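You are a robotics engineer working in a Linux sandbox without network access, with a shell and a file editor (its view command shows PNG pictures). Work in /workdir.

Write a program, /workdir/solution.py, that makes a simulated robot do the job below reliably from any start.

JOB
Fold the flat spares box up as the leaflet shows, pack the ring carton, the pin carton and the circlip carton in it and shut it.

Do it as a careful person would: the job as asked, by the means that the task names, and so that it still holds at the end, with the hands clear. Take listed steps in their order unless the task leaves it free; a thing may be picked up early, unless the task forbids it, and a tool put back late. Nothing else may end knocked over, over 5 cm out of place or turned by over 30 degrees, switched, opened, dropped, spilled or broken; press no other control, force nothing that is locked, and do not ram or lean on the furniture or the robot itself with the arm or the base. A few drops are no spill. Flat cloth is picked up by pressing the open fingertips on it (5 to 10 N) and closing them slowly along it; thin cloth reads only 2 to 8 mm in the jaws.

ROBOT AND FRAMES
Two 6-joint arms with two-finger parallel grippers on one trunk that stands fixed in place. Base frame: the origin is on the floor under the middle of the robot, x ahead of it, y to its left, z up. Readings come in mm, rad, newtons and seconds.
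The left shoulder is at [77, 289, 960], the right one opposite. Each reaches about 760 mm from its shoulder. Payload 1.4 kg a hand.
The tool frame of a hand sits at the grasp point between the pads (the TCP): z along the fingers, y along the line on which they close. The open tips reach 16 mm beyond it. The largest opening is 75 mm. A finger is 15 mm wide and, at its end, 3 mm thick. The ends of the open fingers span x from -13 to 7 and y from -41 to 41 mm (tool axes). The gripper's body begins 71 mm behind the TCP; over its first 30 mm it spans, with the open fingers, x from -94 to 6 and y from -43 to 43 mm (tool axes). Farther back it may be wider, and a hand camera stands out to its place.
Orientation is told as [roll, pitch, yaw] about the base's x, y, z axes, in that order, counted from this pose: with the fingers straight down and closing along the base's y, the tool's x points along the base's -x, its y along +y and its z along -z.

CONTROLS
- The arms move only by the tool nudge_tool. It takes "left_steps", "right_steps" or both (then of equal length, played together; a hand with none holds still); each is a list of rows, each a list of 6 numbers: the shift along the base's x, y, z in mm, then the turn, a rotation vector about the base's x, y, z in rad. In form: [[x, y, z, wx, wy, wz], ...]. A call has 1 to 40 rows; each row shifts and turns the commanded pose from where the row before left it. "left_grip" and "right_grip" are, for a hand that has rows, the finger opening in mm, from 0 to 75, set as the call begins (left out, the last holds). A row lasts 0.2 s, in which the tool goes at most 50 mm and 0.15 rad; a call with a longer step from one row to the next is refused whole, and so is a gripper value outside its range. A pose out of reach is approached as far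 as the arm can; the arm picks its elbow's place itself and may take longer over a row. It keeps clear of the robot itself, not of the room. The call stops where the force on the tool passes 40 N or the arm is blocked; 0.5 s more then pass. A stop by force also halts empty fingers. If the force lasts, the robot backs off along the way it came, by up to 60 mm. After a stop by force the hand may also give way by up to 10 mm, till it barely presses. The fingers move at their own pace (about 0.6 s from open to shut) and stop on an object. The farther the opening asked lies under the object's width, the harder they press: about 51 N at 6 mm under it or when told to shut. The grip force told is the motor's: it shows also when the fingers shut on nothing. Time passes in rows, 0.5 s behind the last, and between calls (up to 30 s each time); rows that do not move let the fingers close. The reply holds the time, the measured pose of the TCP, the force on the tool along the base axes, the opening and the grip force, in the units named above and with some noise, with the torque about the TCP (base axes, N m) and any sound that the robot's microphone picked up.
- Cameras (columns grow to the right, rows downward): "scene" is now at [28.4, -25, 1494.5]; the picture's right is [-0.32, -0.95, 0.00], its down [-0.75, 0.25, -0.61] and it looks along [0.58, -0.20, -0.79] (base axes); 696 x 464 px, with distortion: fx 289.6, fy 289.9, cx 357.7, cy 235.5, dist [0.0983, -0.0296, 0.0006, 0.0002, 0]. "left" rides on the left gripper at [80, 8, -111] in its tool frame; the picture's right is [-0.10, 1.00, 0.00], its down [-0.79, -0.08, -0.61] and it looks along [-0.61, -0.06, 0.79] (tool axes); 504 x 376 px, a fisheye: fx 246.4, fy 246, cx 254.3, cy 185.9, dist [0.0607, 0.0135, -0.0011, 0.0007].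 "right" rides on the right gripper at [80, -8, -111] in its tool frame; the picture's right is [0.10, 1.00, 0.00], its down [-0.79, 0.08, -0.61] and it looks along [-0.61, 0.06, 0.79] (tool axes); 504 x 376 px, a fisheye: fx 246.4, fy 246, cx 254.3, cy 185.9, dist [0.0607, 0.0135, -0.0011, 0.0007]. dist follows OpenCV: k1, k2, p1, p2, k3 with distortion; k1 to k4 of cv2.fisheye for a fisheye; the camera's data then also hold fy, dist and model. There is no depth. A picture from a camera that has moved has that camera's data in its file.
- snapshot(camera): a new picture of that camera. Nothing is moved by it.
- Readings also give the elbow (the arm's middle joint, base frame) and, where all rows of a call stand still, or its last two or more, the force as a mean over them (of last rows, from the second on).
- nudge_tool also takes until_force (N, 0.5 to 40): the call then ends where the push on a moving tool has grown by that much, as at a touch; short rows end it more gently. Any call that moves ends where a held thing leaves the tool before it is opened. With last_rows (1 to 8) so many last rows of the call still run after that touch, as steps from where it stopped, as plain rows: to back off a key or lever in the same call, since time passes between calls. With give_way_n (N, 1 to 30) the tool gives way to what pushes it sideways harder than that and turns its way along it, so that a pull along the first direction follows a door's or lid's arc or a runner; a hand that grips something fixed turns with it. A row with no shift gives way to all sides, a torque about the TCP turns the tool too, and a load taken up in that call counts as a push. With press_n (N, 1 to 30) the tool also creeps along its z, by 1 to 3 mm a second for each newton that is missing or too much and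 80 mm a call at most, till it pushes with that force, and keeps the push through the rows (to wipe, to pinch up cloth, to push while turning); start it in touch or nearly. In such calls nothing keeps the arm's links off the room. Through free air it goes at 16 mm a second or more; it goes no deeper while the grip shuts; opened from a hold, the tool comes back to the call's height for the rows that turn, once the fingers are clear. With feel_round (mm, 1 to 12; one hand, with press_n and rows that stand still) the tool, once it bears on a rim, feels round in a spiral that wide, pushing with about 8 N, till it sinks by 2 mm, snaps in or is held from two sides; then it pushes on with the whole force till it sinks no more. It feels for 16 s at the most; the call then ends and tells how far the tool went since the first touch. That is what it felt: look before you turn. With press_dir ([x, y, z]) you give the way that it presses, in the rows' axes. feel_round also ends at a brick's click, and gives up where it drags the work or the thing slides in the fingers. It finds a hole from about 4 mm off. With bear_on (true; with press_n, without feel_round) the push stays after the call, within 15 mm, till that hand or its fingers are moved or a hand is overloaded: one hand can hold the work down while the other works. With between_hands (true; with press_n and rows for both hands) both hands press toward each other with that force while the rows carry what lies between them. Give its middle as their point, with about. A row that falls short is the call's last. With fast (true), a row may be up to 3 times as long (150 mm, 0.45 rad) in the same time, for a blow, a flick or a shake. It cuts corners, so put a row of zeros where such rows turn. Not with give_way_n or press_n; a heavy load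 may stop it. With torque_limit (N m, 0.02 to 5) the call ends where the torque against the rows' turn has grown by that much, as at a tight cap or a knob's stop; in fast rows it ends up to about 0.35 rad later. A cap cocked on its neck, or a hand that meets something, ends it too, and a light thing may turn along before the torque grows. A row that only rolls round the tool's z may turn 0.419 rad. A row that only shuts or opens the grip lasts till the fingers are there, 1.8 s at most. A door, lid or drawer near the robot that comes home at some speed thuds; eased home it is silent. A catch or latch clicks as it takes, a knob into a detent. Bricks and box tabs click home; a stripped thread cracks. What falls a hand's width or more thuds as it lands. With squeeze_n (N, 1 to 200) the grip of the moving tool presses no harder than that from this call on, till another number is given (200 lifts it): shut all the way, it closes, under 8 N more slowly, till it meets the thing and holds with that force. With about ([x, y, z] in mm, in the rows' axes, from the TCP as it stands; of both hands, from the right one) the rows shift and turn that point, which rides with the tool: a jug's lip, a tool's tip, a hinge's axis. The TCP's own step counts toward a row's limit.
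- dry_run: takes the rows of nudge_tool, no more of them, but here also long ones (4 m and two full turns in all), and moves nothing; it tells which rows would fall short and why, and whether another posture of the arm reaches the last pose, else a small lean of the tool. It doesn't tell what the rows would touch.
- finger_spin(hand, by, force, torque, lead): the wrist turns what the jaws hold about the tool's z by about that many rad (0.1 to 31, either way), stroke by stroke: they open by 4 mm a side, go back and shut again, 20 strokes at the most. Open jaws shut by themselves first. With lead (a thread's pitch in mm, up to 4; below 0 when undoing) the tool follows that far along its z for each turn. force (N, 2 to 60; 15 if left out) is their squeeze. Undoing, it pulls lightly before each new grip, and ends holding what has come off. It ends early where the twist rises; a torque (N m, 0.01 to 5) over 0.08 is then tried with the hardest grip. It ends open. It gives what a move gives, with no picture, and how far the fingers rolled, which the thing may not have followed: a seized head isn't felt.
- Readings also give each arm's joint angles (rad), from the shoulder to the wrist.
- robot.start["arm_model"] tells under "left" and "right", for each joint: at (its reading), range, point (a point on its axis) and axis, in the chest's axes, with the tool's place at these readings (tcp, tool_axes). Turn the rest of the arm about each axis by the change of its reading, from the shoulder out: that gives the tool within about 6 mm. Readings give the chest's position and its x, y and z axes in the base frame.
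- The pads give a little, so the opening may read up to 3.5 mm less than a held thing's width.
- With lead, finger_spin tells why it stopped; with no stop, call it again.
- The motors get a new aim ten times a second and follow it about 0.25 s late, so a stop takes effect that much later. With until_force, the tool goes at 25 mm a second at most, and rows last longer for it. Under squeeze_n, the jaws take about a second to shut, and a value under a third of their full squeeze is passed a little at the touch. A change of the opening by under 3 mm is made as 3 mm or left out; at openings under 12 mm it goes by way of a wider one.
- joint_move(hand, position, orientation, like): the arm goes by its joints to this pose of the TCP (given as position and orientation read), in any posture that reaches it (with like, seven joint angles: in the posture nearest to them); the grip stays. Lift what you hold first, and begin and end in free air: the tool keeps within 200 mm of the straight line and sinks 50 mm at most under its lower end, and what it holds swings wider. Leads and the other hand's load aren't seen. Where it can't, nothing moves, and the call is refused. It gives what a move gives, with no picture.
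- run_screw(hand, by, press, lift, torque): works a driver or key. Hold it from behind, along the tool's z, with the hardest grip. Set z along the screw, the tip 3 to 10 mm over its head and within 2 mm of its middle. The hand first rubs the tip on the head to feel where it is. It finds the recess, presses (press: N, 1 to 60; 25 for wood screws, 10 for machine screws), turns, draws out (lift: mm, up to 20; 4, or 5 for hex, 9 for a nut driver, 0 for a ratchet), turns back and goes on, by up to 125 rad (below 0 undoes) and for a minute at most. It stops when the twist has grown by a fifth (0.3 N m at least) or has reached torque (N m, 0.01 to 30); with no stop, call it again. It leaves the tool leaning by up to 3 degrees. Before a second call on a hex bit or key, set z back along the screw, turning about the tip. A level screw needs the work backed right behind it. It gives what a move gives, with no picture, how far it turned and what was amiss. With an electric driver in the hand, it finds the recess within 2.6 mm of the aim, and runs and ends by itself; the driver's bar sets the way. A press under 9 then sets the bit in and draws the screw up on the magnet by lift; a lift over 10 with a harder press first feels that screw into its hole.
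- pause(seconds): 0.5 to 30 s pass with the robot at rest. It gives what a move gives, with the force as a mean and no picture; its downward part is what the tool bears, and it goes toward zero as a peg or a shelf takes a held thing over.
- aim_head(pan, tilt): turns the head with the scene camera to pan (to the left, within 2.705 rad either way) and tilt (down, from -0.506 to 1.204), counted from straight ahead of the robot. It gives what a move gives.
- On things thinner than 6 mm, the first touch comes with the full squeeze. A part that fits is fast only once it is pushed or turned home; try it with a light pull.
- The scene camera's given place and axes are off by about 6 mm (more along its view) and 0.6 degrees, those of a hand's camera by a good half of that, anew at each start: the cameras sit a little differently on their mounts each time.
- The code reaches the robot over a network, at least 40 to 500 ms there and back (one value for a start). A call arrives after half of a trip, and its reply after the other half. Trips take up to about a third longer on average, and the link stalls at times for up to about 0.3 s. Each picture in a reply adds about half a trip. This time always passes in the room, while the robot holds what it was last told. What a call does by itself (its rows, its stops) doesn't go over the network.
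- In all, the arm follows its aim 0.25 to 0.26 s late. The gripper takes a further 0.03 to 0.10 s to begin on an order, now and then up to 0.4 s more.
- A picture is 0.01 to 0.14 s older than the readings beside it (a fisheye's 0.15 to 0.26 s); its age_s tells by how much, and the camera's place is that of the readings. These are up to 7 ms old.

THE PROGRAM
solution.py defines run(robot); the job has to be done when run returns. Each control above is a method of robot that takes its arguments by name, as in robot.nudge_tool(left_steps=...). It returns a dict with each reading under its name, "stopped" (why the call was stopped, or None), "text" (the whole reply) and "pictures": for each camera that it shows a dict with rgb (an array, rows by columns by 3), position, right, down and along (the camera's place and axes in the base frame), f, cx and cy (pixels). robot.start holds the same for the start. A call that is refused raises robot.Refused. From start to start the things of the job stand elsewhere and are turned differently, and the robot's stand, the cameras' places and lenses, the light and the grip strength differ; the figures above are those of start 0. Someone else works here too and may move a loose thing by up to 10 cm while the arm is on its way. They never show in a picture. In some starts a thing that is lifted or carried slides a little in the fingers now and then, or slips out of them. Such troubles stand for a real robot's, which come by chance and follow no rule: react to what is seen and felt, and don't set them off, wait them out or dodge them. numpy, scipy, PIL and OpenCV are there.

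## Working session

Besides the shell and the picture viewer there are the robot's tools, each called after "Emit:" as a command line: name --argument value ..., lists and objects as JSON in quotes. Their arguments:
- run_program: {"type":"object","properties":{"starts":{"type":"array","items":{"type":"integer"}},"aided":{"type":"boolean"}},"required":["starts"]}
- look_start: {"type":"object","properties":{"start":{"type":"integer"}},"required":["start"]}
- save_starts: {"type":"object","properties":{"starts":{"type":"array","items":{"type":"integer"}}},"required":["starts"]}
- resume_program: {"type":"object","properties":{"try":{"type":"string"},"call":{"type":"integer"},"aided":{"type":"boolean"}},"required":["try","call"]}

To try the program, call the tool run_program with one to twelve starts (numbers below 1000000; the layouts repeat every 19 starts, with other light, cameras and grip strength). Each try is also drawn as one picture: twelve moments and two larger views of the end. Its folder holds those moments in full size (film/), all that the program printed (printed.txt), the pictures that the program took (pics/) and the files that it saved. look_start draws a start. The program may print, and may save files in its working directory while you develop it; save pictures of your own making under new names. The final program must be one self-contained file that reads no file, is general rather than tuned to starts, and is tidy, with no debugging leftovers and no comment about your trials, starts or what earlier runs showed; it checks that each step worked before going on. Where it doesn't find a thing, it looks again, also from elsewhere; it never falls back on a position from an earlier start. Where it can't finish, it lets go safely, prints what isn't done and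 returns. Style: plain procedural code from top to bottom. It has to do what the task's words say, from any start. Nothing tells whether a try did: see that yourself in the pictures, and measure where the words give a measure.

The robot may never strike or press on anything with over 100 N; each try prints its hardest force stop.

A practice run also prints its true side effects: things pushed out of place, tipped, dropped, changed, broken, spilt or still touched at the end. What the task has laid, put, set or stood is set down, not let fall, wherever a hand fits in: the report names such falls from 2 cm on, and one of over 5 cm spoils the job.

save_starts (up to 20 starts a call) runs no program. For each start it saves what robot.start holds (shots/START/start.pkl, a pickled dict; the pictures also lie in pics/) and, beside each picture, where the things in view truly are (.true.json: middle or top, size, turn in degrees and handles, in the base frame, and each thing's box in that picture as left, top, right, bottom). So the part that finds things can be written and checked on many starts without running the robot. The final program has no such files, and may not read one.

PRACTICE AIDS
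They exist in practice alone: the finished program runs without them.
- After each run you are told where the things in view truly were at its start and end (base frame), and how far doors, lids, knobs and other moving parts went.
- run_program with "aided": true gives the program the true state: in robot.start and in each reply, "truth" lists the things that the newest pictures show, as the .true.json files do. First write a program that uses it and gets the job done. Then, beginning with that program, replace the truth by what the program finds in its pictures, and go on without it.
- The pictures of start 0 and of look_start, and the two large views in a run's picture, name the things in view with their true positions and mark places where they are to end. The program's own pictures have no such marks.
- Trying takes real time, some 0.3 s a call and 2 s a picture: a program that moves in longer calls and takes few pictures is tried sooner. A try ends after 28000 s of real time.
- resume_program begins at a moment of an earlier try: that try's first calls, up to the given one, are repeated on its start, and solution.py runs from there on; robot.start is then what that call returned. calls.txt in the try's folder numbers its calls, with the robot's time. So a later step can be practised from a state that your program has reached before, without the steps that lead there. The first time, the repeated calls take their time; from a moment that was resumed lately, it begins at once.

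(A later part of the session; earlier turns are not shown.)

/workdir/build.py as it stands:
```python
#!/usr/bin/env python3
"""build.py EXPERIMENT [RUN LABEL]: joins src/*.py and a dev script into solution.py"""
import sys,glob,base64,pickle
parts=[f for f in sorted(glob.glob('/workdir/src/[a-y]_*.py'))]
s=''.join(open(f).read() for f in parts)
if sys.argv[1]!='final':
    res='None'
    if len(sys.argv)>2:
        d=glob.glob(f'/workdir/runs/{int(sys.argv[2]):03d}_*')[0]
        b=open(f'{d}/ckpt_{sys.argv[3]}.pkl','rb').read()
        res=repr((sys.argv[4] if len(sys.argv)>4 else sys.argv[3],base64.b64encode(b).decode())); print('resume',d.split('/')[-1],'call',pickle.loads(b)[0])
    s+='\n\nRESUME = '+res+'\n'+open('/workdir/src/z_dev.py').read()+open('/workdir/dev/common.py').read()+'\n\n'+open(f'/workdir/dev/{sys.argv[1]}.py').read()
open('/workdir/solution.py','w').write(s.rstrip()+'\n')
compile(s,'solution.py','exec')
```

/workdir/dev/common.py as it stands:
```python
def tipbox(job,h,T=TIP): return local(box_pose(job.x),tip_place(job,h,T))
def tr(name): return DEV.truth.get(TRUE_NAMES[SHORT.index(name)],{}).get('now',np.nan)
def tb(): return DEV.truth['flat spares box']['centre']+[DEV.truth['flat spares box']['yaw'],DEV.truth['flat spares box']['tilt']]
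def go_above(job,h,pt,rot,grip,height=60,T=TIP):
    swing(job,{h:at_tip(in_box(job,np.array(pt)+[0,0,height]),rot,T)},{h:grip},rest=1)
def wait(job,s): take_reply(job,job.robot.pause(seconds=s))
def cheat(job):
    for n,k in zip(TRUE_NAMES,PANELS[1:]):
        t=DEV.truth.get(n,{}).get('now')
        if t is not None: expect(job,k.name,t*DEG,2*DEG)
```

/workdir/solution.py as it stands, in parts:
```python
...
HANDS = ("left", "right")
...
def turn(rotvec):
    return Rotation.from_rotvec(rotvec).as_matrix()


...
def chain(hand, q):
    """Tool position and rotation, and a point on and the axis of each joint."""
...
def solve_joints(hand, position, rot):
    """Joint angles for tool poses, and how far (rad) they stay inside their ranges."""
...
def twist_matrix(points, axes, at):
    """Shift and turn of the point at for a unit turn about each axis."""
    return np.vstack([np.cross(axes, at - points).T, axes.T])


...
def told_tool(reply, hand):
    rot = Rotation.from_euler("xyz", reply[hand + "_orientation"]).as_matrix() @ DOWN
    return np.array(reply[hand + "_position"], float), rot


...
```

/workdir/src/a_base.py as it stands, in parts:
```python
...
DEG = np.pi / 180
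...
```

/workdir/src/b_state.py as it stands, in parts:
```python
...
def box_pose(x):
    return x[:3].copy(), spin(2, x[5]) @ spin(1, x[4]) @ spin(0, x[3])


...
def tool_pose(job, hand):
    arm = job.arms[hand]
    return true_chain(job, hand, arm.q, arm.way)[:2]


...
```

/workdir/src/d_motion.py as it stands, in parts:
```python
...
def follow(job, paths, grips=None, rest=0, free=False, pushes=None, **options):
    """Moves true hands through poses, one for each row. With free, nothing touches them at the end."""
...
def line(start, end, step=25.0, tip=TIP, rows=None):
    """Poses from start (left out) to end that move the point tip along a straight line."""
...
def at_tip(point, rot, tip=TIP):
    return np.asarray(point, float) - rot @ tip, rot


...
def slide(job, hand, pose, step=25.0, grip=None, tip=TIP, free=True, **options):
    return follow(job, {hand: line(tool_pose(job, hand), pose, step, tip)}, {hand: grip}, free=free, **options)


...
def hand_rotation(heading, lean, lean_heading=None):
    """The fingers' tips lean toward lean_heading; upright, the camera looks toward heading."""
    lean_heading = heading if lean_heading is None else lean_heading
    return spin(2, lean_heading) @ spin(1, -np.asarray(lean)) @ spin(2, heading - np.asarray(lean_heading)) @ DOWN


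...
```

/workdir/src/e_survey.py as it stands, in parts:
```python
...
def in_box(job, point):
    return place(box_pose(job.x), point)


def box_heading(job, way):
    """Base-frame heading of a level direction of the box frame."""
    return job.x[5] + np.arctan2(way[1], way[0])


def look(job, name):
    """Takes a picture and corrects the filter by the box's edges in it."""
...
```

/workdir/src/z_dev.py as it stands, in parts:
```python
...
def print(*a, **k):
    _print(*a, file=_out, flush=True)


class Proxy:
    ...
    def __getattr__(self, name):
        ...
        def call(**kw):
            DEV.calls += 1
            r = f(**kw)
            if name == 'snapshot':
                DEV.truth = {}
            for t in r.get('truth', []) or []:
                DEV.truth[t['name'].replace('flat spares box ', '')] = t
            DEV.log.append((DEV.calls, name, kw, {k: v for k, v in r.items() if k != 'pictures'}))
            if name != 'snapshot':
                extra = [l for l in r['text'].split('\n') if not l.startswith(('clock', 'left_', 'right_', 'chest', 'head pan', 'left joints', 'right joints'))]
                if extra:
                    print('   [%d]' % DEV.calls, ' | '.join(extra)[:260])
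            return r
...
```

Emit:
resume_program --try "011_start4" --call 95 --aided true

```text
start 4: the program ran to its end; ended at 245 s after 25 calls; force stops 0; side effects: kit box is still touched; kit box right side is still touched; picture: runs/012_start4/film.png
truly, at the start (base frame, mm): flat spares box middle [372.0, 136.0, 741.0], turned 2.0 degrees; ring carton middle [448.0, -132.0, 749.0], turned 167.0 degrees; flat spares box inside top [372.0, 137.0, 743.0], turned 2.0 degrees; pin carton middle [535.0, -189.0, 750.0], turned -83.0 degrees; circlip carton middle [525.0, -75.0, 749.0], turned -74.0 degrees; flat spares box left side middle [251.0, 132.0, 741.0], turned to 0.0 degrees (shut 90.0, open 0.0); flat spares box left front ear middle [255.0, 34.0, 741.0], turned to -0.0 degrees (shut 90.0, open 0.0); flat spares box front wall middle [375.0, 40.0, 741.0], turned to -0.0 degrees (shut 90.0, open 0.0); flat spares box wall top middle [376.0, 13.0, 741.0], turned to -0.0 degrees (shut 90.0, open 0.0); flat spares box inner wall middle [377.0, -14.0, 741.0], turned to -0.0 degrees (shut 90.0, open 0.0); flat spares box left back ear middle [248.0, 227.0, 741.0], turned to 0.0 degrees (shut 90.0, open 0.0); flat spares box back wall middle [369.0, 231.0, 741.0], turned to -0.0 degrees (shut 90.0, open 0.0); flat spares box right side middle [492.0, 140.0, 741.0], turned to 0.0 degrees (shut 90.0, open 0.0); flat spares box right front ear middle [496.0, 42.0, 741.0], turned to -0.0 degrees (shut 90.0, open 0.0); flat spares box right back ear middle [489.0, 235.0, 741.0], turned to 0.0 degrees (shut 90.0, open 0.0); flat spares box left lid wing middle [255.0, 321.0, 741.0], turned to 0.0 degrees (shut 90.0, open 0.0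)
truly, at the end (base frame, mm): flat spares box middle [368.0, 142.0, 741.0], turned 5.0 degrees; flat spares box inside top [368.0, 144.0, 743.0], turned 5.0 degrees; pin carton middle [535.0, -189.0, 750.0], turned -83.0 degrees; circlip carton middle [525.0, -75.0, 749.0], turned -74.0 degrees; flat spares box right side middle [473.0, 152.0, 764.0], turned to 68.5 degrees (shut 90.0, open 0.0); flat spares box front wall middle [377.0, 47.0, 742.0], turned to 0.0 degrees (shut 90.0, open 0.0); flat spares box wall top middle [380.0, 19.0, 742.0], turned to -0.0 degrees (shut 90.0, open 0.0); flat spares box right back ear middle [463.0, 247.0, 764.0], turned to -0.1 degrees (shut 90.0, open 0.0); flat spares box inner wall middle [382.0, -8.0, 742.0], turned to -0.0 degrees (shut 90.0, open 0.0); flat spares box left front ear middle [257.0, 33.0, 742.0], turned to 0.0 degrees (shut 90.0, open 0.0); flat spares box left side middle [248.0, 130.0, 742.0], turned to 0.0 degrees (shut 90.0, open 0.0); flat spares box right front ear middle [482.0, 55.0, 764.0], turned to -0.2 degrees (shut 90.0, open 0.0); flat spares box back wall middle [359.0, 237.0, 741.0], turned to 0.0 degrees (shut 90.0, open 0.0); flat spares box left back ear middle [239.0, 225.0, 742.0], turned to 0.0 degrees (shut 90.0, open 0.0); flat spares box right lid wing middle [459.0, 341.0, 742.0], turned to 0.0 degrees (shut 90.0, open 0.0); flat spares box lid middle [350.0, 327.0, 741.0], turned to -0.0 degrees (shut 90.0, open 0.0)
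truly, parts that move: flat spares box left side turns from 90 (shut) to 0 (open) degrees: 0 at the start, 0 to 0 on the way, 0 at the end; flat spares box left front ear turns from 90 (shut) to 0 (open) degrees: -0 at the start, -0 to -0 on the way, 0 at the end; flat spares box front wall turns from 90 (shut) to 0 (open) degrees: -0 at the start, -0 to -0 on the way, 0 at the end; flat spares box wall top turns from 90 (shut) to 0 (open) degrees: -0 at the start, -0 to -0 on the way, -0 at the end; flat spares box inner wall turns from 90 (shut) to 0 (open) degrees: -0 at the start, -0 to -0 on the way, -0 at the end; flat spares box left back ear turns from 90 (shut) to 0 (open) degrees: 0 at the start, 0 to 0 on the way, 0 at the end; flat spares box back wall turns from 90 (shut) to 0 (open) degrees: -0 at the start, -0 to -0 on the way, 0 at the end; flat spares box right side turns from 90 (shut) to 0 (open) degrees: 0 at the start, 0 to 129.2 on the way, 68.5 at the end
```

```bash
cd /workdir; ./p
```

```text
/workdir/runs/012_start4
--- end at call 95, clock 121
  96                box 374 129 740.9 y3.0 (369 140 741 y5 t0) s+ -0/34
   down      [155.1  22.3   4.1] [0.4, -0.4, 2.4] [  2  25  18 -22 -14 -13] [ 1  1  1 -1 -1 -1] wall 33.6 [369.0, 140.0, 741.0, 5.0, 0]
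   in        [146.3  22.1   8.7] [9.2, -2.1, -1.8] [-13 -26  19   4 -14  19] [-1 -1  1 -1  0  1] wall 42.3 [369.0, 140.0, 741.0, 5.0, 0]
   95        [116.7  19.4  41.8] [10.4, -1.7, -2.2] [-15 -22  23  50 -22  27] [-1 -1  1 -1  1  1] wall 75.6 [369.0, 140.0, 741.0, 5.0, 0]
   rel       [143.3  19.2  20.9] [-7.7, 3.2, 3.1] [  0  33  -5  17 -30  -8] [ 1  1 -1 -1 -1 -1] wall 34.2 [369.0, 140.0, 741.0, 5.0, 0]
5 s 33.8
   95        [115.9  19.4  42. ] [10.4, -2.8, -2.3] [-16 -22  24  44 -17  28] [-1 -1  1 -1  1  1] wall 76.5 [369.0, 140.0, 741.0, 5.0, 0]
held 78.6
   rel       [142.7  19.5  22.3] [-7.3, 3.2, 2.6] [  2  37  -9  15 -33  -9] [ 1  1 -1 -1 -1 -1] wall 34.2 [369.0, 140.0, 741.0, 5.0, 0]
20 s 32.9
   95        [115.4  19.   42.7] [8.7, -1.0, -1.1] [-17 -21  27  39 -12  28] [-1 -1  1 -1  1  1] wall 77.4 [369.0, 141.0, 741.0, 5.0, 0]
   rel       [143.1  19.   21.6] [-7.5, 3.4, 3.1] [  2  33  -3  13 -32 -10] [ 1  1 -1 -1 -1 -1] wall 34.2 [369.0, 141.0, 741.0, 5.0, 0]
   95        [115.8  19.1  42.8] [9.5, -2.7, -2.3] [-18 -21  27  40 -12  29] [-1 -1  1 -1  1  1] wall 77.0 [369.0, 141.0, 741.0, 5.0, 0]
   rel       [143.   19.3  21.4] [-6.4, 3.1, 3.6] [  1  31  -1  10 -31  -9] [ 1  1 -1 -1 -1 -1] wall 34.3 [369.0, 141.0, 741.0, 5.0, 0]
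   125       [109.   18.8  43.5] [9.1, -1.1, 3.1] [-21   2  43  51 -51  35] [-1 -1  1 -1  1  1] wall 84.4 [369.0, 141.0, 741.0, 5.0, 0]
   rel       [134.7  18.7  32.1] [-7.6, 3.5, 1.6] [  3  36  -8  49 -30  -6] [ 1  1 -1  1 -1 -1] wall 50.9 [369.0, 141.0, 741.0, 5.0, 0]
   150       [99.4 17.1 38.1] [6.4, -0.9, 4.9] [-16  21  41  46 -59  34] [-1 -1  1 -1  1  1] wall 99.6 [369.0, 141.0, 741.0, 5.0, 0]
   rel       [131.1  17.7  30.3] [-7.0, 3.0, 2.0] [  5  32  -6  39 -24 -14] [ 1  1 -1  1 -1 -1] wall 60.2 [369.0, 141.0, 741.0, 5.0, 0]
   175       [94.4 14.7 17.9] [3.9, 2.5, 6.0] [-14  53  35  68 -54  25] [-1  1  1 -1  1  1] wall 115.5 [369.0, 141.0, 741.0, 5.0, 0]
   rel       [131.3  17.1  30.6] [-6.9, 2.5, 1.9] [  3  36 -11  45 -15 -10] [ 1  1 -1  1 -1 -1] wall 59.3 [369.0, 141.0, 741.0, 5.0, 0]
   hard      [95.7 11.6  8.4] [5.1, 3.3, 10.8] [-17  73  51  82 -84  38] [-1  1  1 -1  1  1] wall 129.2 [369.0, 141.0, 741.0, 5.0, 0]
held 118.9
   rel       [125.1  20.   27.1] [-8.5, 2.9, 1.8] [  5  33 -20  32 -18 -11] [ 1  1 -1  1 -1 -1] wall 70.0 [368.0, 142.0, 741.0, 5.0, 0]
30 s 68.5
--- end at call 120, clock 245
```

```bash
cd /workdir; cat > dev/x3.py <<'E'
def crease(job):
    h='left'; rot=hand_rotation(box_heading(job,[0,-1]),.08,box_heading(job,[-1,0])); op=60
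    side=np.sign(rot[:,1]@box_pose(job.x)[1][:,0]); T=np.array([0.5,side*op/2,16.])
    up=hand_rotation(box_heading(job,[0,-1]),.1,box_heading(job,[1,0]))
    job.x[:2]+=[1,2]; job.x[5]+=1*DEG
    def mv(pts,label,f=(0,0,0),grip=None,rot=rot,quiet=False):
        P=np.array([in_box(job,p) for p in pts]); R=np.repeat(rot[None],len(P),0)
        F=np.array(f,float)@box_pose(job.x)[1].T
        follow(job,{h:(P-rot@T,R)},{h:grip},pushes={h:F}); p=tipbox(job,h,T)
        a=job.arms[h]
        if not quiet: print('   %-9s'%label,p,((a.aim-a.q)*1000).round().astype(int),a.way.round().astype(int),'wall',tr('s+'),tb())
    mv([[155,20,z] for z in (50,35,20,10,5)],'down',rot=up)
    arc=lambda a,r=40:[96.5+r*np.cos(a*DEG)+1.5*np.sin(a*DEG),20,max(r*np.sin(a*DEG),4)]
    nrm=lambda a,f:[-f*np.sin(a*DEG),0,f*np.cos(a*DEG)]
    def clear():
        p=tipbox(job,h,T)
        mv([[p[0],20,max(p[2],30)],[(p[0]+100)/2,20,50],[105,20,60],[125,20,65],[150,20,62]],'clear',rot=up,quiet=True); r0=tr('s+'); wait(job,4); print('rest',r0,tr('s+'))
        mv([[155,20,z] for z in (45,30,20)],'down',rot=up,quiet=True)
    for top,f,hold in ((90,2.5,0),(90,2.5,25),(120,3,0),(150,3.5,0),(175,4,0),(175,10,0),(175,10,25)):
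        A=np.linspace(35,top,12)
        mv([arc(a) for a in A],'%d'%top,f=[nrm(a,min(f,4) if a<top else f) for a in A])
        if hold: wait(job,hold); print('held',tr('s+'))
        clear()
    wait(job,30); print('30 s',tr('s+')); look(job,h)
DEV_STEPS=[('end',crease)]
E
./build.py x3 11 end
```

```text
resume 011_start4 call 95
```

Emit:
resume_program --try "011_start4" --call 95 --aided true

```text
start 4: the program ran to its end; ended at 280 s after 33 calls; force stops 0; side effects: kit box is still touched; picture: runs/013_start4/film.png
truly, at the start (base frame, mm): flat spares box middle [372.0, 136.0, 741.0], turned 2.0 degrees; ring carton middle [448.0, -132.0, 749.0], turned 167.0 degrees; flat spares box inside top [372.0, 137.0, 743.0], turned 2.0 degrees; pin carton middle [535.0, -189.0, 750.0], turned -83.0 degrees; circlip carton middle [525.0, -75.0, 749.0], turned -74.0 degrees; flat spares box left side middle [251.0, 132.0, 741.0], turned to 0.0 degrees (shut 90.0, open 0.0); flat spares box left front ear middle [255.0, 34.0, 741.0], turned to -0.0 degrees (shut 90.0, open 0.0); flat spares box front wall middle [375.0, 40.0, 741.0], turned to -0.0 degrees (shut 90.0, open 0.0); flat spares box wall top middle [376.0, 13.0, 741.0], turned to -0.0 degrees (shut 90.0, open 0.0); flat spares box inner wall middle [377.0, -14.0, 741.0], turned to -0.0 degrees (shut 90.0, open 0.0); flat spares box left back ear middle [248.0, 227.0, 741.0], turned to 0.0 degrees (shut 90.0, open 0.0); flat spares box back wall middle [369.0, 231.0, 741.0], turned to -0.0 degrees (shut 90.0, open 0.0); flat spares box right side middle [492.0, 140.0, 741.0], turned to 0.0 degrees (shut 90.0, open 0.0); flat spares box right front ear middle [496.0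, 42.0, 741.0], turned to -0.0 degrees (shut 90.0, open 0.0); flat spares box right back ear middle [489.0, 235.0, 741.0], turned to 0.0 degrees (shut 90.0, open 0.0); flat spares box left lid wing middle [255.0, 321.0, 741.0], turned to 0.0 degrees (shut 90.0, open 0.0)
truly, at the end (base frame, mm): flat spares box middle [365.0, 146.0, 741.0], turned 8.0 degrees; flat spares box inside top [364.0, 148.0, 743.0], turned 8.0 degrees; pin carton middle [535.0, -189.0, 750.0], turned -83.0 degrees; circlip carton middle [525.0, -75.0, 749.0], turned -74.0 degrees; flat spares box right side middle [474.0, 162.0, 761.0], turned to 54.6 degrees (shut 90.0, open 0.0); flat spares box front wall middle [379.0, 51.0, 742.0], turned to 0.0 degrees (shut 90.0, open 0.0); flat spares box wall top middle [382.0, 24.0, 742.0], turned to -0.0 degrees (shut 90.0, open 0.0); flat spares box right back ear middle [460.0, 256.0, 761.0], turned to -0.0 degrees (shut 90.0, open 0.0); flat spares box inner wall middle [386.0, -2.0, 742.0], turned to -0.0 degrees (shut 90.0, open 0.0); flat spares box left front ear middle [259.0, 32.0, 742.0], turned to 0.0 degrees (shut 90.0, open 0.0); flat spares box right front ear middle [488.0, 66.0, 761.0], turned to -0.0 degrees (shut 90.0, open 0.0); flat spares box left side middle [245.0, 129.0, 742.0], turned to 0.0 degrees (shut 90.0, open 0.0); flat spares box back wall middle [351.0, 241.0, 741.0], turned to 0.0 degrees (shut 90.0, open 0.0); flat spares box left back ear middle [232.0, 223.0, 742.0], turned to 0.0 degrees (shut 90.0, open 0.0); flat spares box right lid wing middle [446.0, 349.0, 742.0], turned to 0.0 degrees (shut 90.0, open 0.0); flat spares box lid middle [338.0, 331.0, 741.0], turned to -0.0 degrees (shut 90.0, open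 0.0)
truly, parts that move: flat spares box left side turns from 90 (shut) to 0 (open) degrees: 0 at the start, 0 to 0 on the way, 0 at the end; flat spares box left front ear turns from 90 (shut) to 0 (open) degrees: -0 at the start, -0 to -0 on the way, 0 at the end; flat spares box front wall turns from 90 (shut) to 0 (open) degrees: -0 at the start, -0 to -0 on the way, 0 at the end; flat spares box wall top turns from 90 (shut) to 0 (open) degrees: -0 at the start, -0 to -0 on the way, -0 at the end; flat spares box inner wall turns from 90 (shut) to 0 (open) degrees: -0 at the start, -0 to -0 on the way, -0 at the end; flat spares box left back ear turns from 90 (shut) to 0 (open) degrees: 0 at the start, 0 to 0 on the way, 0 at the end; flat spares box back wall turns from 90 (shut) to 0 (open) degrees: -0 at the start, -0 to -0 on the way, 0 at the end; flat spares box right side turns from 90 (shut) to 0 (open) degrees: 0 at the start, 0 to 94.8 on the way, 54.6 at the end
```

```bash
cd /workdir; ./p
```

```text
/workdir/runs/013_start4
--- end at call 95, clock 121
   down      [153.5  21.6   7.4] [  4  32  17 -33 -14 -12] [ 1  1  1 -1 -1 -1] wall 33.6 [369.0, 140.0, 741.0, 5.0, 0]
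   90        [102.   19.2  40.2] [-13 -15  13  63 -40  18] [-1 -1  1 -1 -1  1] wall 85.4 [369.0, 140.0, 741.0, 5.0, 0]
rest 41.7 41.7
   90        [102.1  20.4  41.8] [-17 -19  29  42 -37  21] [-1 -1  1 -1 -1  1] wall 85.3 [369.0, 141.0, 741.0, 5.0, 0]
held 86.9
rest 50.2 50.2
   120       [102.9  19.7  40.4] [-38 -10  48  89 -48  10] [-1 -1  1 -1 -1  1] wall 85.2 [369.0, 141.0, 741.0, 5.0, 0]
rest 50.5 50.5
   150       [102.1  17.1  34.5] [-42  14  48 101 -65  -3] [-1 -1  1 -1 -1  1] wall 87.4 [369.0, 141.0, 741.0, 5.0, 0]
rest 50.7 50.7
   175       [97.9 11.2 14.2] [-21  52  38  89 -77  11] [-1  1  1 -1 -1  1] wall 94.2 [369.0, 141.0, 741.0, 5.0, 0]
rest 52.1 52.1
   175       [96.9 10.6  6.5] [-25  69  36  96 -92   8] [-1  1  1 -1 -1  1] wall 94.6 [368.0, 143.0, 741.0, 6.0, 0]
rest 52.9 52.9
   175       [95.4 11.   5.8] [-24  63  46  81 -93   3] [-1  1  1 -1 -1  1] wall 94.8 [366.0, 145.0, 741.0, 7.0, 0]
held 94.7
rest 54.6 54.6
30 s 54.6
--- end at call 128, clock 280
```

```bash
cd /workdir; cat > dev/x3.py <<'E'
def crease(job):
    job.x[:2]+=[1,2]; job.x[5]+=1*DEG
    h='right'; pose=tool_pose(job,h); slide(job,h,(pose[0]+[0,0,30],pose[1]))
    pt=[-40,-100,1.5]; rot=hand_rotation(box_heading(job,[0,1])-.3,.8)
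    go_above(job,h,pt,rot,50,20)
    follow(job,{h:line(tool_pose(job,h),at_tip(in_box(job,pt),rot,np.array([6,0,16])),5,np.array([6,0,16]))},pushes={h:[0,0,-20]},rest=2)
    h='left'; rot=hand_rotation(box_heading(job,[0,-1]),.08,box_heading(job,[-1,0])); op=0
    side=np.sign(rot[:,1]@box_pose(job.x)[1][:,0]); T=np.array([0.5,-side*2.5,16.])
    up=hand_rotation(box_heading(job,[0,-1]),.1,box_heading(job,[1,0]))
    def mv(pts,label,f=(0,0,0),grip=None,rot=rot,quiet=False):
        P=np.array([in_box(job,p) for p in pts]); R=np.repeat(rot[None],len(P),0)
        F=np.array(f,float)@box_pose(job.x)[1].T
        follow(job,{h:(P-rot@T,R)},{h:grip},pushes={h:F}); p=tipbox(job,h,T)
        a=job.arms[h]
        if not quiet: print('   %-9s'%label,p,((a.aim-a.q)*1000).round().astype(int),a.way.round().astype(int),'wall',tr('s+'),tb())
    mv([[155,40,z] for z in (50,35,20,10,5)],'down',rot=up,grip=0)
    arc=lambda a,r=40:[96.5+r*np.cos(a*DEG)+1.5*np.sin(a*DEG),40,max(r*np.sin(a*DEG),4)]
    nrm=lambda a,f:[-f*np.sin(a*DEG),0,f*np.cos(a*DEG)]
    def clear():
        p=tipbox(job,h,T)
        mv([[p[0],40,max(p[2],30)],[(p[0]+100)/2,40,50],[105,40,60],[125,40,65],[150,40,62]],'clear',rot=up,quiet=True); r0=tr('s+'); wait(job,4); print('rest',r0,tr('s+'))
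        mv([[155,40,z] for z in (45,30,20)],'down',rot=up,quiet=True)
    for top,f,hold in ((120,3,0),(120,3,3),(120,3,10),(150,4,0),(175,5,0),(175,10,0),(175,10,25)):
        A=np.linspace(35,top,12)
        mv([arc(a) for a in A],'%d'%top,f=[nrm(a,min(f,4) if a<top else f) for a in A])
        if hold: wait(job,hold); print('held',tr('s+'))
        clear()
    wait(job,30); print('30 s',tr('s+')); look(job,h)
DEV_STEPS=[('end',crease)]
E
./build.py x3 11 end
```

```text
resume 011_start4 call 95
```

Emit:
resume_program --try "011_start4" --call 95 --aided true

```text
start 4: the program ran to its end; ended at 275 s after 37 calls; force stops 1, the hardest at 41 N; side effects: kit box roll is still touched; picture: runs/014_start4/film.png
truly, at the start (base frame, mm): flat spares box middle [372.0, 136.0, 741.0], turned 2.0 degrees; ring carton middle [448.0, -132.0, 749.0], turned 167.0 degrees; flat spares box inside top [372.0, 137.0, 743.0], turned 2.0 degrees; pin carton middle [535.0, -189.0, 750.0], turned -83.0 degrees; circlip carton middle [525.0, -75.0, 749.0], turned -74.0 degrees; flat spares box left side middle [251.0, 132.0, 741.0], turned to 0.0 degrees (shut 90.0, open 0.0); flat spares box left front ear middle [255.0, 34.0, 741.0], turned to -0.0 degrees (shut 90.0, open 0.0); flat spares box front wall middle [375.0, 40.0, 741.0], turned to -0.0 degrees (shut 90.0, open 0.0); flat spares box wall top middle [376.0, 13.0, 741.0], turned to -0.0 degrees (shut 90.0, open 0.0); flat spares box inner wall middle [377.0, -14.0, 741.0], turned to -0.0 degrees (shut 90.0, open 0.0); flat spares box left back ear middle [248.0, 227.0, 741.0], turned to 0.0 degrees (shut 90.0, open 0.0); flat spares box back wall middle [369.0, 231.0, 741.0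], turned to -0.0 degrees (shut 90.0, open 0.0); flat spares box right side middle [492.0, 140.0, 741.0], turned to 0.0 degrees (shut 90.0, open 0.0); flat spares box right front ear middle [496.0, 42.0, 741.0], turned to -0.0 degrees (shut 90.0, open 0.0); flat spares box right back ear middle [489.0, 235.0, 741.0], turned to 0.0 degrees (shut 90.0, open 0.0); flat spares box left lid wing middle [255.0, 321.0, 741.0], turned to 0.0 degrees (shut 90.0, open 0.0)
truly, at the end (base frame, mm): flat spares box middle [370.0, 142.0, 742.0], turned 5.0 degrees; ring carton middle [448.0, -132.0, 749.0], turned 167.0 degrees; flat spares box inside top [369.0, 143.0, 743.0], turned 5.0 degrees; pin carton middle [535.0, -189.0, 750.0], turned -83.0 degrees; circlip carton middle [525.0, -75.0, 749.0], turned -74.0 degrees; flat spares box wall top middle [380.0, 19.0, 741.0], turned to -0.1 degrees (shut 90.0, open 0.0); flat spares box right side middle [486.0, 151.0, 755.0], turned to 33.5 degrees (shut 90.0, open 0.0); flat spares box inner wall middle [382.0, -8.0, 742.0], turned to 0.2 degrees (shut 90.0, open 0.0); flat spares box front wall middle [377.0, 46.0, 742.0], turned to 0.0 degrees (shut 90.0, open 0.0); flat spares box left front ear middle [257.0, 35.0, 742.0], turned to -0.0 degrees (shut 90.0, open 0.0); flat spares box right back ear middle [478.0, 246.0, 755.0], turned to -0.0 degrees (shut 90.0, open 0.0); flat spares box left side middle [249.0, 132.0, 742.0], turned to 0.0 degrees (shut 90.0, open 0.0); flat spares box right front ear middle [494.0, 54.0, 755.0], turned to -0.0 degrees (shut 90.0, open 0.0); flat spares box right lid wing middle [464.0, 339.0, 742.0], turned to -0.0 degrees (shut 90.0, open 0.0); flat spares box back wall middle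 [362.0, 237.0, 742.0], turned to -0.0 degrees (shut 90.0, open 0.0); leaflet middle [722.0, 171.0, 873.0], turned -91.0 degrees
truly, parts that move: flat spares box left side turns from 90 (shut) to 0 (open) degrees: 0 at the start, 0 to 0 on the way, 0 at the end; flat spares box left front ear turns from 90 (shut) to 0 (open) degrees: -0 at the start, -0 to -0 on the way, -0 at the end; flat spares box front wall turns from 90 (shut) to 0 (open) degrees: -0 at the start, -0.1 to -0 on the way, 0 at the end; flat spares box wall top turns from 90 (shut) to 0 (open) degrees: -0 at the start, -0.1 to -0 on the way, -0.1 at the end; flat spares box inner wall turns from 90 (shut) to 0 (open) degrees: -0 at the start, -0 to 0.2 on the way, 0.2 at the end; flat spares box left back ear turns from 90 (shut) to 0 (open) degrees: 0 at the start, 0 to 0 on the way, 0 at the end; flat spares box back wall turns from 90 (shut) to 0 (open) degrees: -0 at the start, -0 to -0 on the way, -0 at the end; flat spares box right side turns from 90 (shut) to 0 (open) degrees: 0 at the start, 0 to 33.6 on the way, 33.5 at the end
```

```bash
cd /workdir; ./p
```

```text
/workdir/runs/014_start4
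--- end at call 95, clock 121
   [99] stops so far: 1, the hardest at 41 N | stopped in row 4 (right hand): the force on the tool passed its limit at 41 N (the readings are from after the stop); the commanded pose is now the measured one
   down      [149.5  37.9  38.1] [0 0 0 0 0 0] [ 1  1  1 -1 -1 -1] wall 33.6 [369.0, 140.0, 742.0, 5.0, 0]
   [100] stops so far: 1, the hardest at 41 N
   120       [57.3 35.9 45.9] [  6  11  24 -39 -13 -14] [-1 -1  1 -1 -1  1] wall 33.6 [369.0, 140.0, 742.0, 5.0, 0]
   [101] stops so far: 1, the hardest at 41 N
   [102] stops so far: 1, the hardest at 41 N
rest 33.6 33.6
   [103] stops so far: 1, the hardest at 41 N
   [104] stops so far: 1, the hardest at 41 N
   120       [57.  35.8 46.5] [  6  13  22 -40 -12 -10] [-1 -1  1 -1 -1  1] wall 33.6 [369.0, 141.0, 742.0, 5.0, 0]
   [105] stops so far: 1, the hardest at 41 N
held 33.6
   [106] stops so far: 1, the hardest at 41 N
   [107] stops so far: 1, the hardest at 41 N
rest 33.5 33.5
   [108] stops so far: 1, the hardest at 41 N
   [109] stops so far: 1, the hardest at 41 N
   120       [56.3 36.8 46.6] [  4  19  11 -33 -11 -10] [-1 -1  1 -1 -1  1] wall 33.5 [369.0, 141.0, 742.0, 5.0, 0]
   [110] stops so far: 1, the hardest at 41 N
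held 33.5
   [111] stops so far: 1, the hardest at 41 N
   [112] stops so far: 1, the hardest at 41 N
rest 33.5 33.5
   [113] stops so far: 1, the hardest at 41 N
   [114] stops so far: 1, the hardest at 41 N
   150       [43.2 34.1 28.6] [  7  25   9 -38  -7 -12] [-1 -1  1 -1 -1  1] wall 33.5 [369.0, 141.0, 742.0, 5.0, 0]
   [115] stops so far: 1, the hardest at 41 N
   [116] stops so far: 1, the hardest at 41 N
rest 33.5 33.5
   [117] stops so far: 1, the hardest at 41 N
   [118] stops so far: 1, the hardest at 41 N
   175       [46.8 31.4 10.2] [  5  82  -3 -37   1 -13] [-1  1  1 -1 -1  1] wall 33.5 [369.0, 141.0, 742.0, 5.0, 0]
   [119] stops so far: 1, the hardest at 41 N
   [120] stops so far: 1, the hardest at 41 N
rest 33.5 33.5
   [121] stops so far: 1, the hardest at 41 N
   [122] stops so far: 1, the hardest at 41 N
   175       [41.4 32.2  2.6] [  7  88   2 -51 -19 -17] [-1  1  1 -1 -1  1] wall 33.5 [369.0, 141.0, 741.0, 5.0, 0]
   [123] stops so far: 1, the hardest at 41 N
   [124] stops so far: 1, the hardest at 41 N
rest 33.5 33.5
   [125] stops so far: 1, the hardest at 41 N
   [126] stops so far: 1, the hardest at 41 N
   175       [40.1 33.   2.3] [  6  91  -6 -49 -19 -11] [-1  1  1 -1 -1  1] wall 33.5 [369.0, 141.0, 741.0, 5.0, 0]
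   [127] stops so far: 1, the hardest at 41 N
held 33.5
   [128] stops so far: 1, the hardest at 41 N
   [129] stops so far: 1, the hardest at 41 N
rest 33.5 33.5
   [130] stops so far: 1, the hardest at 41 N
   [131] stops so far: 1, the hardest at 41 N
30 s 33.5
--- end at call 132, clock 275
```

```bash
cd /workdir; python3 - <<'E'
import pickle,numpy as np
log,views=pickle.load(open('runs/014_start4/log.pkl','rb'))
for n,name,kw,r in log[:5]:
    print(n,name,r['right_position'],r['right_orientation'],r['right_wrist_force'],r['right_wrist_torque'],r['right_joint angles'],r['left_position'])
    if 'right_steps' in kw: print(np.round(kw['right_steps'],3))
E
```

```text
96 nudge_tool [349.9, 88.6, 793.3] [0.005, -0.721, 0.92] [-1.7, -0.9, -2.7] [0.08, -0.04, 0.07] [0.93, 0.623, 0.0, 1.936, -0.14, 1.573, 0.007] [484.2, 167.8, 816.8]
[[ 1.5714e+01  2.1655e+01  2.8022e+01  7.8000e-02 -5.5000e-02 -0.0000e+00]
 [ 1.4442e+01  1.9937e+01  3.0568e+01  7.8000e-02 -5.5000e-02  0.0000e+00]
 [ 1.3028e+01  1.8032e+01  3.2940e+01  7.8000e-02 -5.5000e-02  0.0000e+00]
 [ 9.9000e-02 -9.2000e-01  1.5146e+01 -0.0000e+00  0.0000e+00  1.0000e-03]]
97 nudge_tool [332.6, 28.2, 774.3] [-0.005, -0.806, 1.365] [3.6, 5.5, -3.6] [-0.08, 0.1, -0.08] [0.759, 0.55, 0.0, 2.227, -0.347, 1.152, -0.447] [484.1, 167.7, 816.9]
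[[-3.4060e+00 -1.3712e+01 -7.6350e+00  2.0000e-02 -8.0000e-03  1.1800e-01]
 [-2.6740e+00 -1.2473e+01 -4.7520e+00  9.0000e-03 -7.0000e-03  9.2000e-02]
 [-3.1950e+00 -1.1170e+01 -3.5040e+00  1.4000e-02 -1.1000e-02  8.4000e-02]
 [-3.3640e+00 -9.4750e+00 -2.3600e+00  1.7000e-02 -1.3000e-02  7.2000e-02]
 [-3.1320e+00 -7.5040e+00 -1.4270e+00  1.7000e-02 -1.3000e-02  5.7000e-02]
 [-2.5100e+00 -5.3580e+00 -7.5700e-01  1.4000e-02 -1.0000e-02  4.1000e-02]
 [ 0.0000e+00  0.0000e+00  0.0000e+00  0.0000e+00  0.0000e+00  0.0000e+00]]
98 nudge_tool [315.4, 12.8, 751.6] [0.054, -0.71, 1.335] [-10.0, -12.0, 35.5] [0.02, -0.94, -0.2] [0.768, 0.583, 0.0, 2.232, -0.276, 1.164, -0.459] [484.1, 167.6, 817.0]
[[-1.5590e+01 -1.8465e+01 -2.6774e+01 -9.0000e-02  7.1000e-02 -1.3000e-02]
 [-1.7072e+01 -2.0039e+01 -2.3973e+01 -9.1000e-02  6.9000e-02 -1.1000e-02]
 [-1.8307e+01 -2.1396e+01 -2.0962e+01 -9.3000e-02  6.8000e-02 -9.0000e-03]
 [-1.9280e+01 -2.2516e+01 -1.7780e+01 -9.4000e-02  6.7000e-02 -7.0000e-03]
 [-7.3400e-01  1.6100e+00 -3.9320e+00 -3.0000e-03 -4.0000e-03  6.0000e-03]
 [ 4.4200e-01  6.3700e-01 -3.9310e+00 -3.0000e-03 -4.0000e-03  2.0000e-03]
 [ 9.1800e-01  2.4500e-01 -3.9300e+00 -3.0000e-03 -4.0000e-03 -0.0000e+00]
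 [ 0.0000e+00  0.0000e+00  0.0000e+00  0.0000e+00  0.0000e+00  0.0000e+00]
 [ 0.0000e+00  0.0000e+00  0.0000e+00  0.0000e+00  0.0000e+00  0.0000e+00]]
99 nudge_tool [319.4, 16.8, 759.4] [0.04, -0.735, 1.344] [-2.9, -3.6, 6.4] [-0.16, -0.18, -0.12] [0.764, 0.567, 0.0, 2.231, -0.284, 1.159, -0.459] [514.2, 193.0, 795.5]
100 nudge_tool [319.8, 17.5, 760.3] [0.04, -0.738, 1.345] [-1.9, -1.5, 4.3] [-0.06, -0.1, -0.02] [0.764, 0.565, 0.0, 2.231, -0.286, 1.157, -0.459] [426.4, 182.4, 805.6]
```

View /workdir/runs/014_start4/film.png

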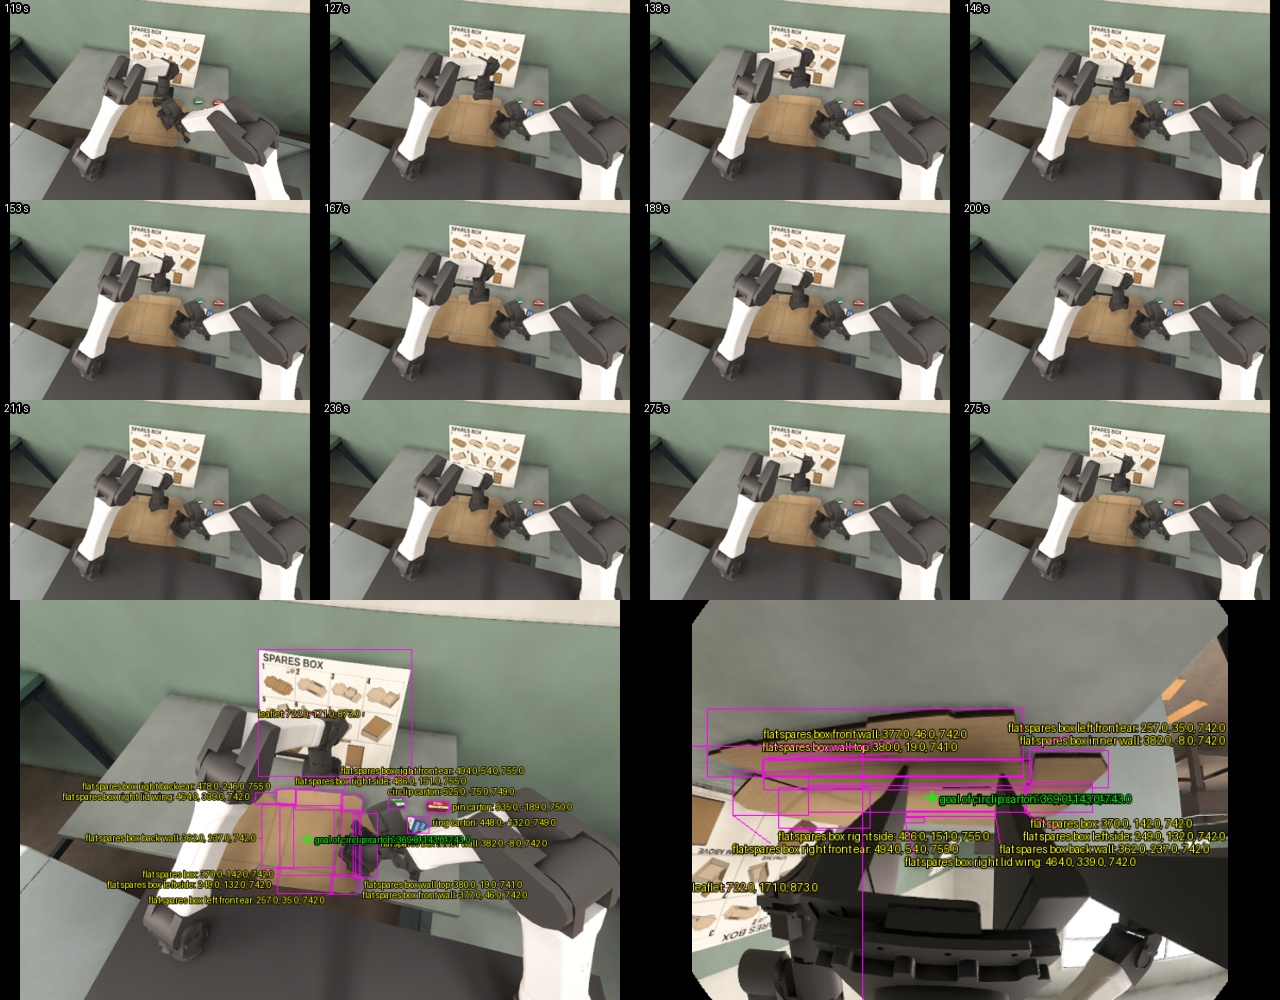

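```bash
cd /workdir; ./build.py final; cp solution.py dev/lib.py; cat > dev/stiff.py <<'E'
import sys,pickle; sys.path.insert(0,'dev')
from lib import *
np.set_printoptions(precision=2,suppress=True,linewidth=200)
def series(run,ck):
    log,_=pickle.load(open(f'runs/{run}/log.pkl','rb')); st=pickle.load(open(ck,'rb'))[1]
    aim={h:chain(h,st['arms'][h].aim)[:2] for h in HANDS}; out=[]
    for n,name,kw,r in log:
        if name!='nudge_tool': continue
        if r['stopped']: break
        for h in HANDS:
            if h+'_steps' in kw:
                p,R=aim[h]
                for row in kw[h+'_steps']: p=p+row[:3]; R=turn(row[3:])@R
                aim[h]=(p,R)
                q=solve_joints(h,*told_tool(r,h))[0]; qa=solve_joints(h,p,R)[0]
                pos,rot,pts,ax=chain(h,q); J=twist_matrix(pts/1000,ax,pos/1000)
                tau=-J.T@np.r_[r[h+'_wrist_force'],r[h+'_wrist_torque']]
                out.append((n,h,qa-q,tau))
    return out
A=series('014_start4','runs/011_start4/ckpt_end.pkl')
for a in A: print(a[0],a[1],a[2],a[3],a[3]/a[2])
A+=series('013_start4','runs/011_start4/ckpt_end.pkl')+series('011_start4','runs/007_start4/ckpt_lift.pkl')
D=np.array([a[2] for a in A]);T=np.array([a[3] for a in A])
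for j in range(6):
    X=np.c_[D[:,j],np.ones(len(D))]; c=np.linalg.lstsq(X,T[:,j],rcond=None)[0]; print(j,c,np.std(X@c-T[:,j]))
E
python3 dev/stiff.py
```

```text
96 right [-0.   -0.02 -0.01  0.03 -0.01 -0.  ] [-0.47 -1.46 -1.41 -0.62 -0.2  -0.01] [126.37  74.77 120.2  -24.07  28.82   4.64]
97 right [-0.01 -0.02  0.01 -0.01  0.01  0.02] [-0.24 -0.39  1.54  0.73  0.15  0.01] [ 36.5   17.82 133.77 -52.3   10.68   0.48]
98 right [ 0.01  0.16  0.03  0.13 -0.08  0.  ] [ 0.14 10.98  2.39  0.9  -0.91 -0.06] [ 20.2   70.1   79.84   7.04  10.97 -38.82]
0 [52.39 -0.08] 0.37771274555987017
1 [17.86  1.03] 1.7087193452247795
2 [96.59 -0.06] 1.0446768938013034
3 [19.4   0.24] 1.738058875730234
4 [ 9.61 -0.03] 0.14190917186894375
5 [16.89  0.06] 0.24779422325864978
```

```bash
cd /workdir; sed -i 's/rot=hand_rotation(box_heading(job,\[0,1\])-.3,.8)/rot=hand_rotation(bearing(h,in_box(job,pt)),.6)/; s/pt=\[-40,-100,1.5\]/pt=[-40,-110,1.5]/; s/\[0,0,-20\]/[0,0,-14]/' dev/x3.py
python3 - <<'E'
s=open('/workdir/src/z_dev.py').read()
s=s.replace("'left joints', 'right joints'))]","'left joints', 'right joints', 'stops so far'))]")
open('/workdir/src/z_dev.py','w').write(s)
E
./build.py x3 11 end
```

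```text
resume 011_start4 call 95
```

Emit:
resume_program --try "011_start4" --call 95 --aided true

```text
start 4: the program ran to its end; ended at 274 s after 37 calls; force stops 0; side effects: kit box front is still touched; kit box inner is still touched; picture: runs/015_start4/film.png
truly, at the start (base frame, mm): flat spares box middle [372.0, 136.0, 741.0], turned 2.0 degrees; ring carton middle [448.0, -132.0, 749.0], turned 167.0 degrees; flat spares box inside top [372.0, 137.0, 743.0], turned 2.0 degrees; pin carton middle [535.0, -189.0, 750.0], turned -83.0 degrees; circlip carton middle [525.0, -75.0, 749.0], turned -74.0 degrees; flat spares box left side middle [251.0, 132.0, 741.0], turned to 0.0 degrees (shut 90.0, open 0.0); flat spares box left front ear middle [255.0, 34.0, 741.0], turned to -0.0 degrees (shut 90.0, open 0.0); flat spares box front wall middle [375.0, 40.0, 741.0], turned to -0.0 degrees (shut 90.0, open 0.0); flat spares box wall top middle [376.0, 13.0, 741.0], turned to -0.0 degrees (shut 90.0, open 0.0); flat spares box inner wall middle [377.0, -14.0, 741.0], turned to -0.0 degrees (shut 90.0, open 0.0); flat spares box left back ear middle [248.0, 227.0, 741.0], turned to 0.0 degrees (shut 90.0, open 0.0); flat spares box back wall middle [369.0, 231.0, 741.0], turned to -0.0 degrees (shut 90.0, open 0.0); flat spares box right side middle [492.0, 140.0, 741.0], turned to 0.0 degrees (shut 90.0, open 0.0); flat spares box right front ear middle [496.0, 42.0, 741.0], turned to -0.0 degrees (shut 90.0, open 0.0); flat spares box right back ear middle [489.0, 235.0, 741.0], turned to 0.0 degrees (shut 90.0, open 0.0); flat spares box left lid wing middle [255.0, 321.0, 741.0], turned to 0.0 degrees (shut 90.0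, open 0.0)
truly, at the end (base frame, mm): flat spares box middle [368.0, 140.0, 742.0], turned 5.0 degrees; ring carton middle [448.0, -132.0, 749.0], turned 167.0 degrees; flat spares box inside top [368.0, 142.0, 743.0], turned 5.0 degrees; pin carton middle [535.0, -189.0, 750.0], turned -83.0 degrees; circlip carton middle [525.0, -75.0, 749.0], turned -74.0 degrees; flat spares box wall top middle [379.0, 18.0, 741.0], turned to 0.0 degrees (shut 90.0, open 0.0); flat spares box inner wall middle [381.0, -9.0, 741.0], turned to 0.0 degrees (shut 90.0, open 0.0); flat spares box right back ear middle [470.0, 240.0, 766.0], turned to -33.3 degrees (shut 90.0, open 0.0); flat spares box left front ear middle [256.0, 33.0, 742.0], turned to 0.5 degrees (shut 90.0, open 0.0); flat spares box front wall middle [376.0, 45.0, 741.0], turned to -0.0 degrees (shut 90.0, open 0.0); flat spares box right side middle [463.0, 148.0, 766.0], turned to 93.9 degrees (shut 90.0, open 0.0); flat spares box right front ear middle [486.0, 57.0, 767.0], turned to -33.1 degrees (shut 90.0, open 0.0); flat spares box left side middle [248.0, 130.0, 742.0], turned to 0.0 degrees (shut 90.0, open 0.0); flat spares box right lid wing middle [462.0, 338.0, 742.0], turned to -0.0 degrees (shut 90.0, open 0.0); flat spares box back wall middle [360.0, 236.0, 742.0], turned to -0.0 degrees (shut 90.0, open 0.0); leaflet middle [722.0, 171.0, 873.0], turned -91.0 degrees
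truly, parts that move: flat spares box left side turns from 90 (shut) to 0 (open) degrees: 0 at the start, 0 to 0 on the way, 0 at the end; flat spares box left front ear turns from 90 (shut) to 0 (open) degrees: -0 at the start, -0 to 0.6 on the way, 0.5 at the end; flat spares box front wall turns from 90 (shut) to 0 (open) degrees: -0 at the start, -0 to 0.3 on the way, -0 at the end; flat spares box wall top turns from 90 (shut) to 0 (open) degrees: -0 at the start, -0 to 0.2 on the way, 0 at the end; flat spares box inner wall turns from 90 (shut) to 0 (open) degrees: -0 at the start, -0.1 to -0 on the way, 0 at the end; flat spares box left back ear turns from 90 (shut) to 0 (open) degrees: 0 at the start, 0 to 0 on the way, 0 at the end; flat spares box back wall turns from 90 (shut) to 0 (open) degrees: -0 at the start, -0.5 to -0 on the way, -0 at the end; flat spares box right side turns from 90 (shut) to 0 (open) degrees: 0 at the start, 0 to 159.9 on the way, 93.9 at the end
```

```bash
cd /workdir; ./p
```

```text
/workdir/runs/015_start4
--- end at call 95, clock 121
   down      [155.3  43.6   3.4] [ -2  25  15 -19 -12 -11] [ 1  1  1 -1 -1 -1] wall 33.5 [368.0, 140.0, 742.0, 5.0, 0]
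   120       [77.2 42.9 36.5] [-12  -8  25  26 -51  25] [-1 -1  1 -1 -1  1] wall 119.1 [368.0, 140.0, 742.0, 5.0, 0]
rest 60.6 60.6
   120       [78.4 41.4 33.3] [-18 -18  31  31 -35  28] [-1 -1  1 -1 -1  1] wall 119.5 [368.0, 140.0, 742.0, 5.0, 0]
held 120.3
rest 68.6 68.6
   120       [75.9 40.3 32.3] [-14 -21  31  27 -33  22] [-1 -1  1 -1 -1  1] wall 123.5 [368.0, 140.0, 742.0, 5.0, 0]
held 123.7
rest 73.2 73.2
   150       [66.  41.4 28.9] [-14  18  28   1 -51  19] [-1 -1  1 -1 -1  1] wall 137.3 [368.0, 140.0, 742.0, 5.0, 0]
rest 77.0 77.0
   175       [70.4 40.2 23.7] [-11  89  43 -48 -64   9] [-1  1  1 -1 -1  1] wall 140.1 [368.0, 140.0, 741.0, 5.0, 0]
rest 79.8 79.7
   175       [71.2 40.2 22.2] [-13 107  58 -64 -88  11] [-1  1  1 -1 -1  1] wall 140.7 [368.0, 140.0, 741.0, 5.0, 0]
rest 81.2 81.2
   175       [71.1 40.3 22.2] [-12 112  49 -55 -88  13] [-1  1  1 -1 -1  1] wall 140.8 [368.0, 140.0, 741.0, 5.0, 0]
held 159.9
rest 94.0 93.9
30 s 93.9
--- end at call 132, clock 274
```

```bash
cd /workdir; python3 - <<'E'
import json,glob,numpy as np
for s in range(19):
    T={}
    for f in glob.glob(f'shots/{s}/**/*.true.json',recursive=True):
        for t in json.load(open(f))['things']: T[t['name']]=t
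    b=T['flat spares box']; c=np.array(b['centre']); y=np.radians(b['yaw']); R=np.array([[np.cos(y),-np.sin(y)],[np.sin(y),np.cos(y)]])
    out=[]
    for n,t in T.items():
        if n.startswith('flat'): continue
        p=t.get('centre',t.get('top'))
        if p is None: continue
        q=(np.array(p[:2])-c[:2])@R
        out.append('%s(%.0f %.0f z%.0f y%s)'%(n[:8],*q,p[2],round((t.get('yaw',0) or 0)-b['yaw'])))
    print(s,c[:2],b['yaw'],' '.join(sorted(out)))
    if s in(0,4): print([t for n,t in T.items() if 'leaf' in n])
E
```

```text
0 [484. 100.] -9.0 circlip (-32 -236 z749 y186) pin cart(147 -259 z750 y-150) ring car(49 -322 z749 y-54)
[]
1 [490. 120.] 4.0 circlip (-65 -289 z749 y-144) pin cart(-19 -207 z750 y11) ring car(101 -306 z749 y-56)
2 [437. 122.] 14.0 circlip (-192 -157 z749 y154) pin cart(-6 -232 z750 y109) ring car(-94 -261 z749 y-135)
3 [465. 247.] -160.0 circlip (186 210 z749 y324) pin cart(80 413 z750 y216) ring car(157 332 z749 y64)
4 [372. 136.] 2.0 circlip (146 -216 z749 y-76) pin cart(152 -330 z750 y-85) ring car(67 -270 z749 y165)
[]
5 [367.  73.] 40.0 circlip (-120 -223 z749 y140) pin cart(166 -177 z750 y137) ring car(26 -251 z749 y108)
6 [428.  58.] -3.0 circlip (-73 -229 z749 y16) pin cart(47 -254 z750 y116) ring car(207 -185 z749 y-56)
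7 [509. 208.] 13.0 circlip (-76 -364 z749 y130) pin cart(-75 -281 z750 y77) ring car(7 -258 z749 y133)
8 [317. 106.] -22.0 circlip (177 -230 z749 y-149) pin cart(-33 -214 z750 y-75) ring car(24 -307 z749 y-81)
9 [494. 115.] 0.0 circlip (-132 -247 z749 y-41) pin cart(175 -192 z750 y164) ring car(-37 -286 z749 y-111)
10 [331. 113.] 15.0 circlip (21 -250 z749 y74) pin cart(-181 -166 z750 y-179) ring car(-88 -283 z749 y113)
11 [378. 106.] 20.0 circlip (-35 -290 z749 y49) pin cart(3 -214 z750 y-87) ring car(-170 -191 z749 y104)
12 [449.  51.] -15.0 circlip (201 -150 z749 y96) pin cart(149 -233 z750 y178) ring car(-10 -275 z749 y-153)
13 [459. 157.] 20.0 circlip (68 -313 z749 y-111) pin cart(-167 -311 z750 y-61) ring car(-43 -263 z749 y91)
14 [301.  43.] 7.0 circlip (-8 -324 z749 y-179) pin cart(-127 -202 z750 y131) ring car(-102 -310 z749 y-101)
15 [355. 105.] 15.0 circlip (45 -236 z749 y-187) pin cart(-1 -312 z750 y18) ring car(-71 -267 z749 y-87)
16 [359. 159.] 22.0 circlip (-198 -158 z749 y-13) pin cart(-3 -262 z750 y93) ring car(-146 -315 z749 y50)
17 [427. 135.] 36.0 circlip (-68 -243 z749 y-196) pin cart(-88 -305 z750 y-75) ring car(-247 -149 z749 y-200)
18 [338. 138.] 24.0 circlip (141 -246 z749 y31) pin cart(69 -317 z750 y50) ring car(40 -242 z749 y-156)
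```

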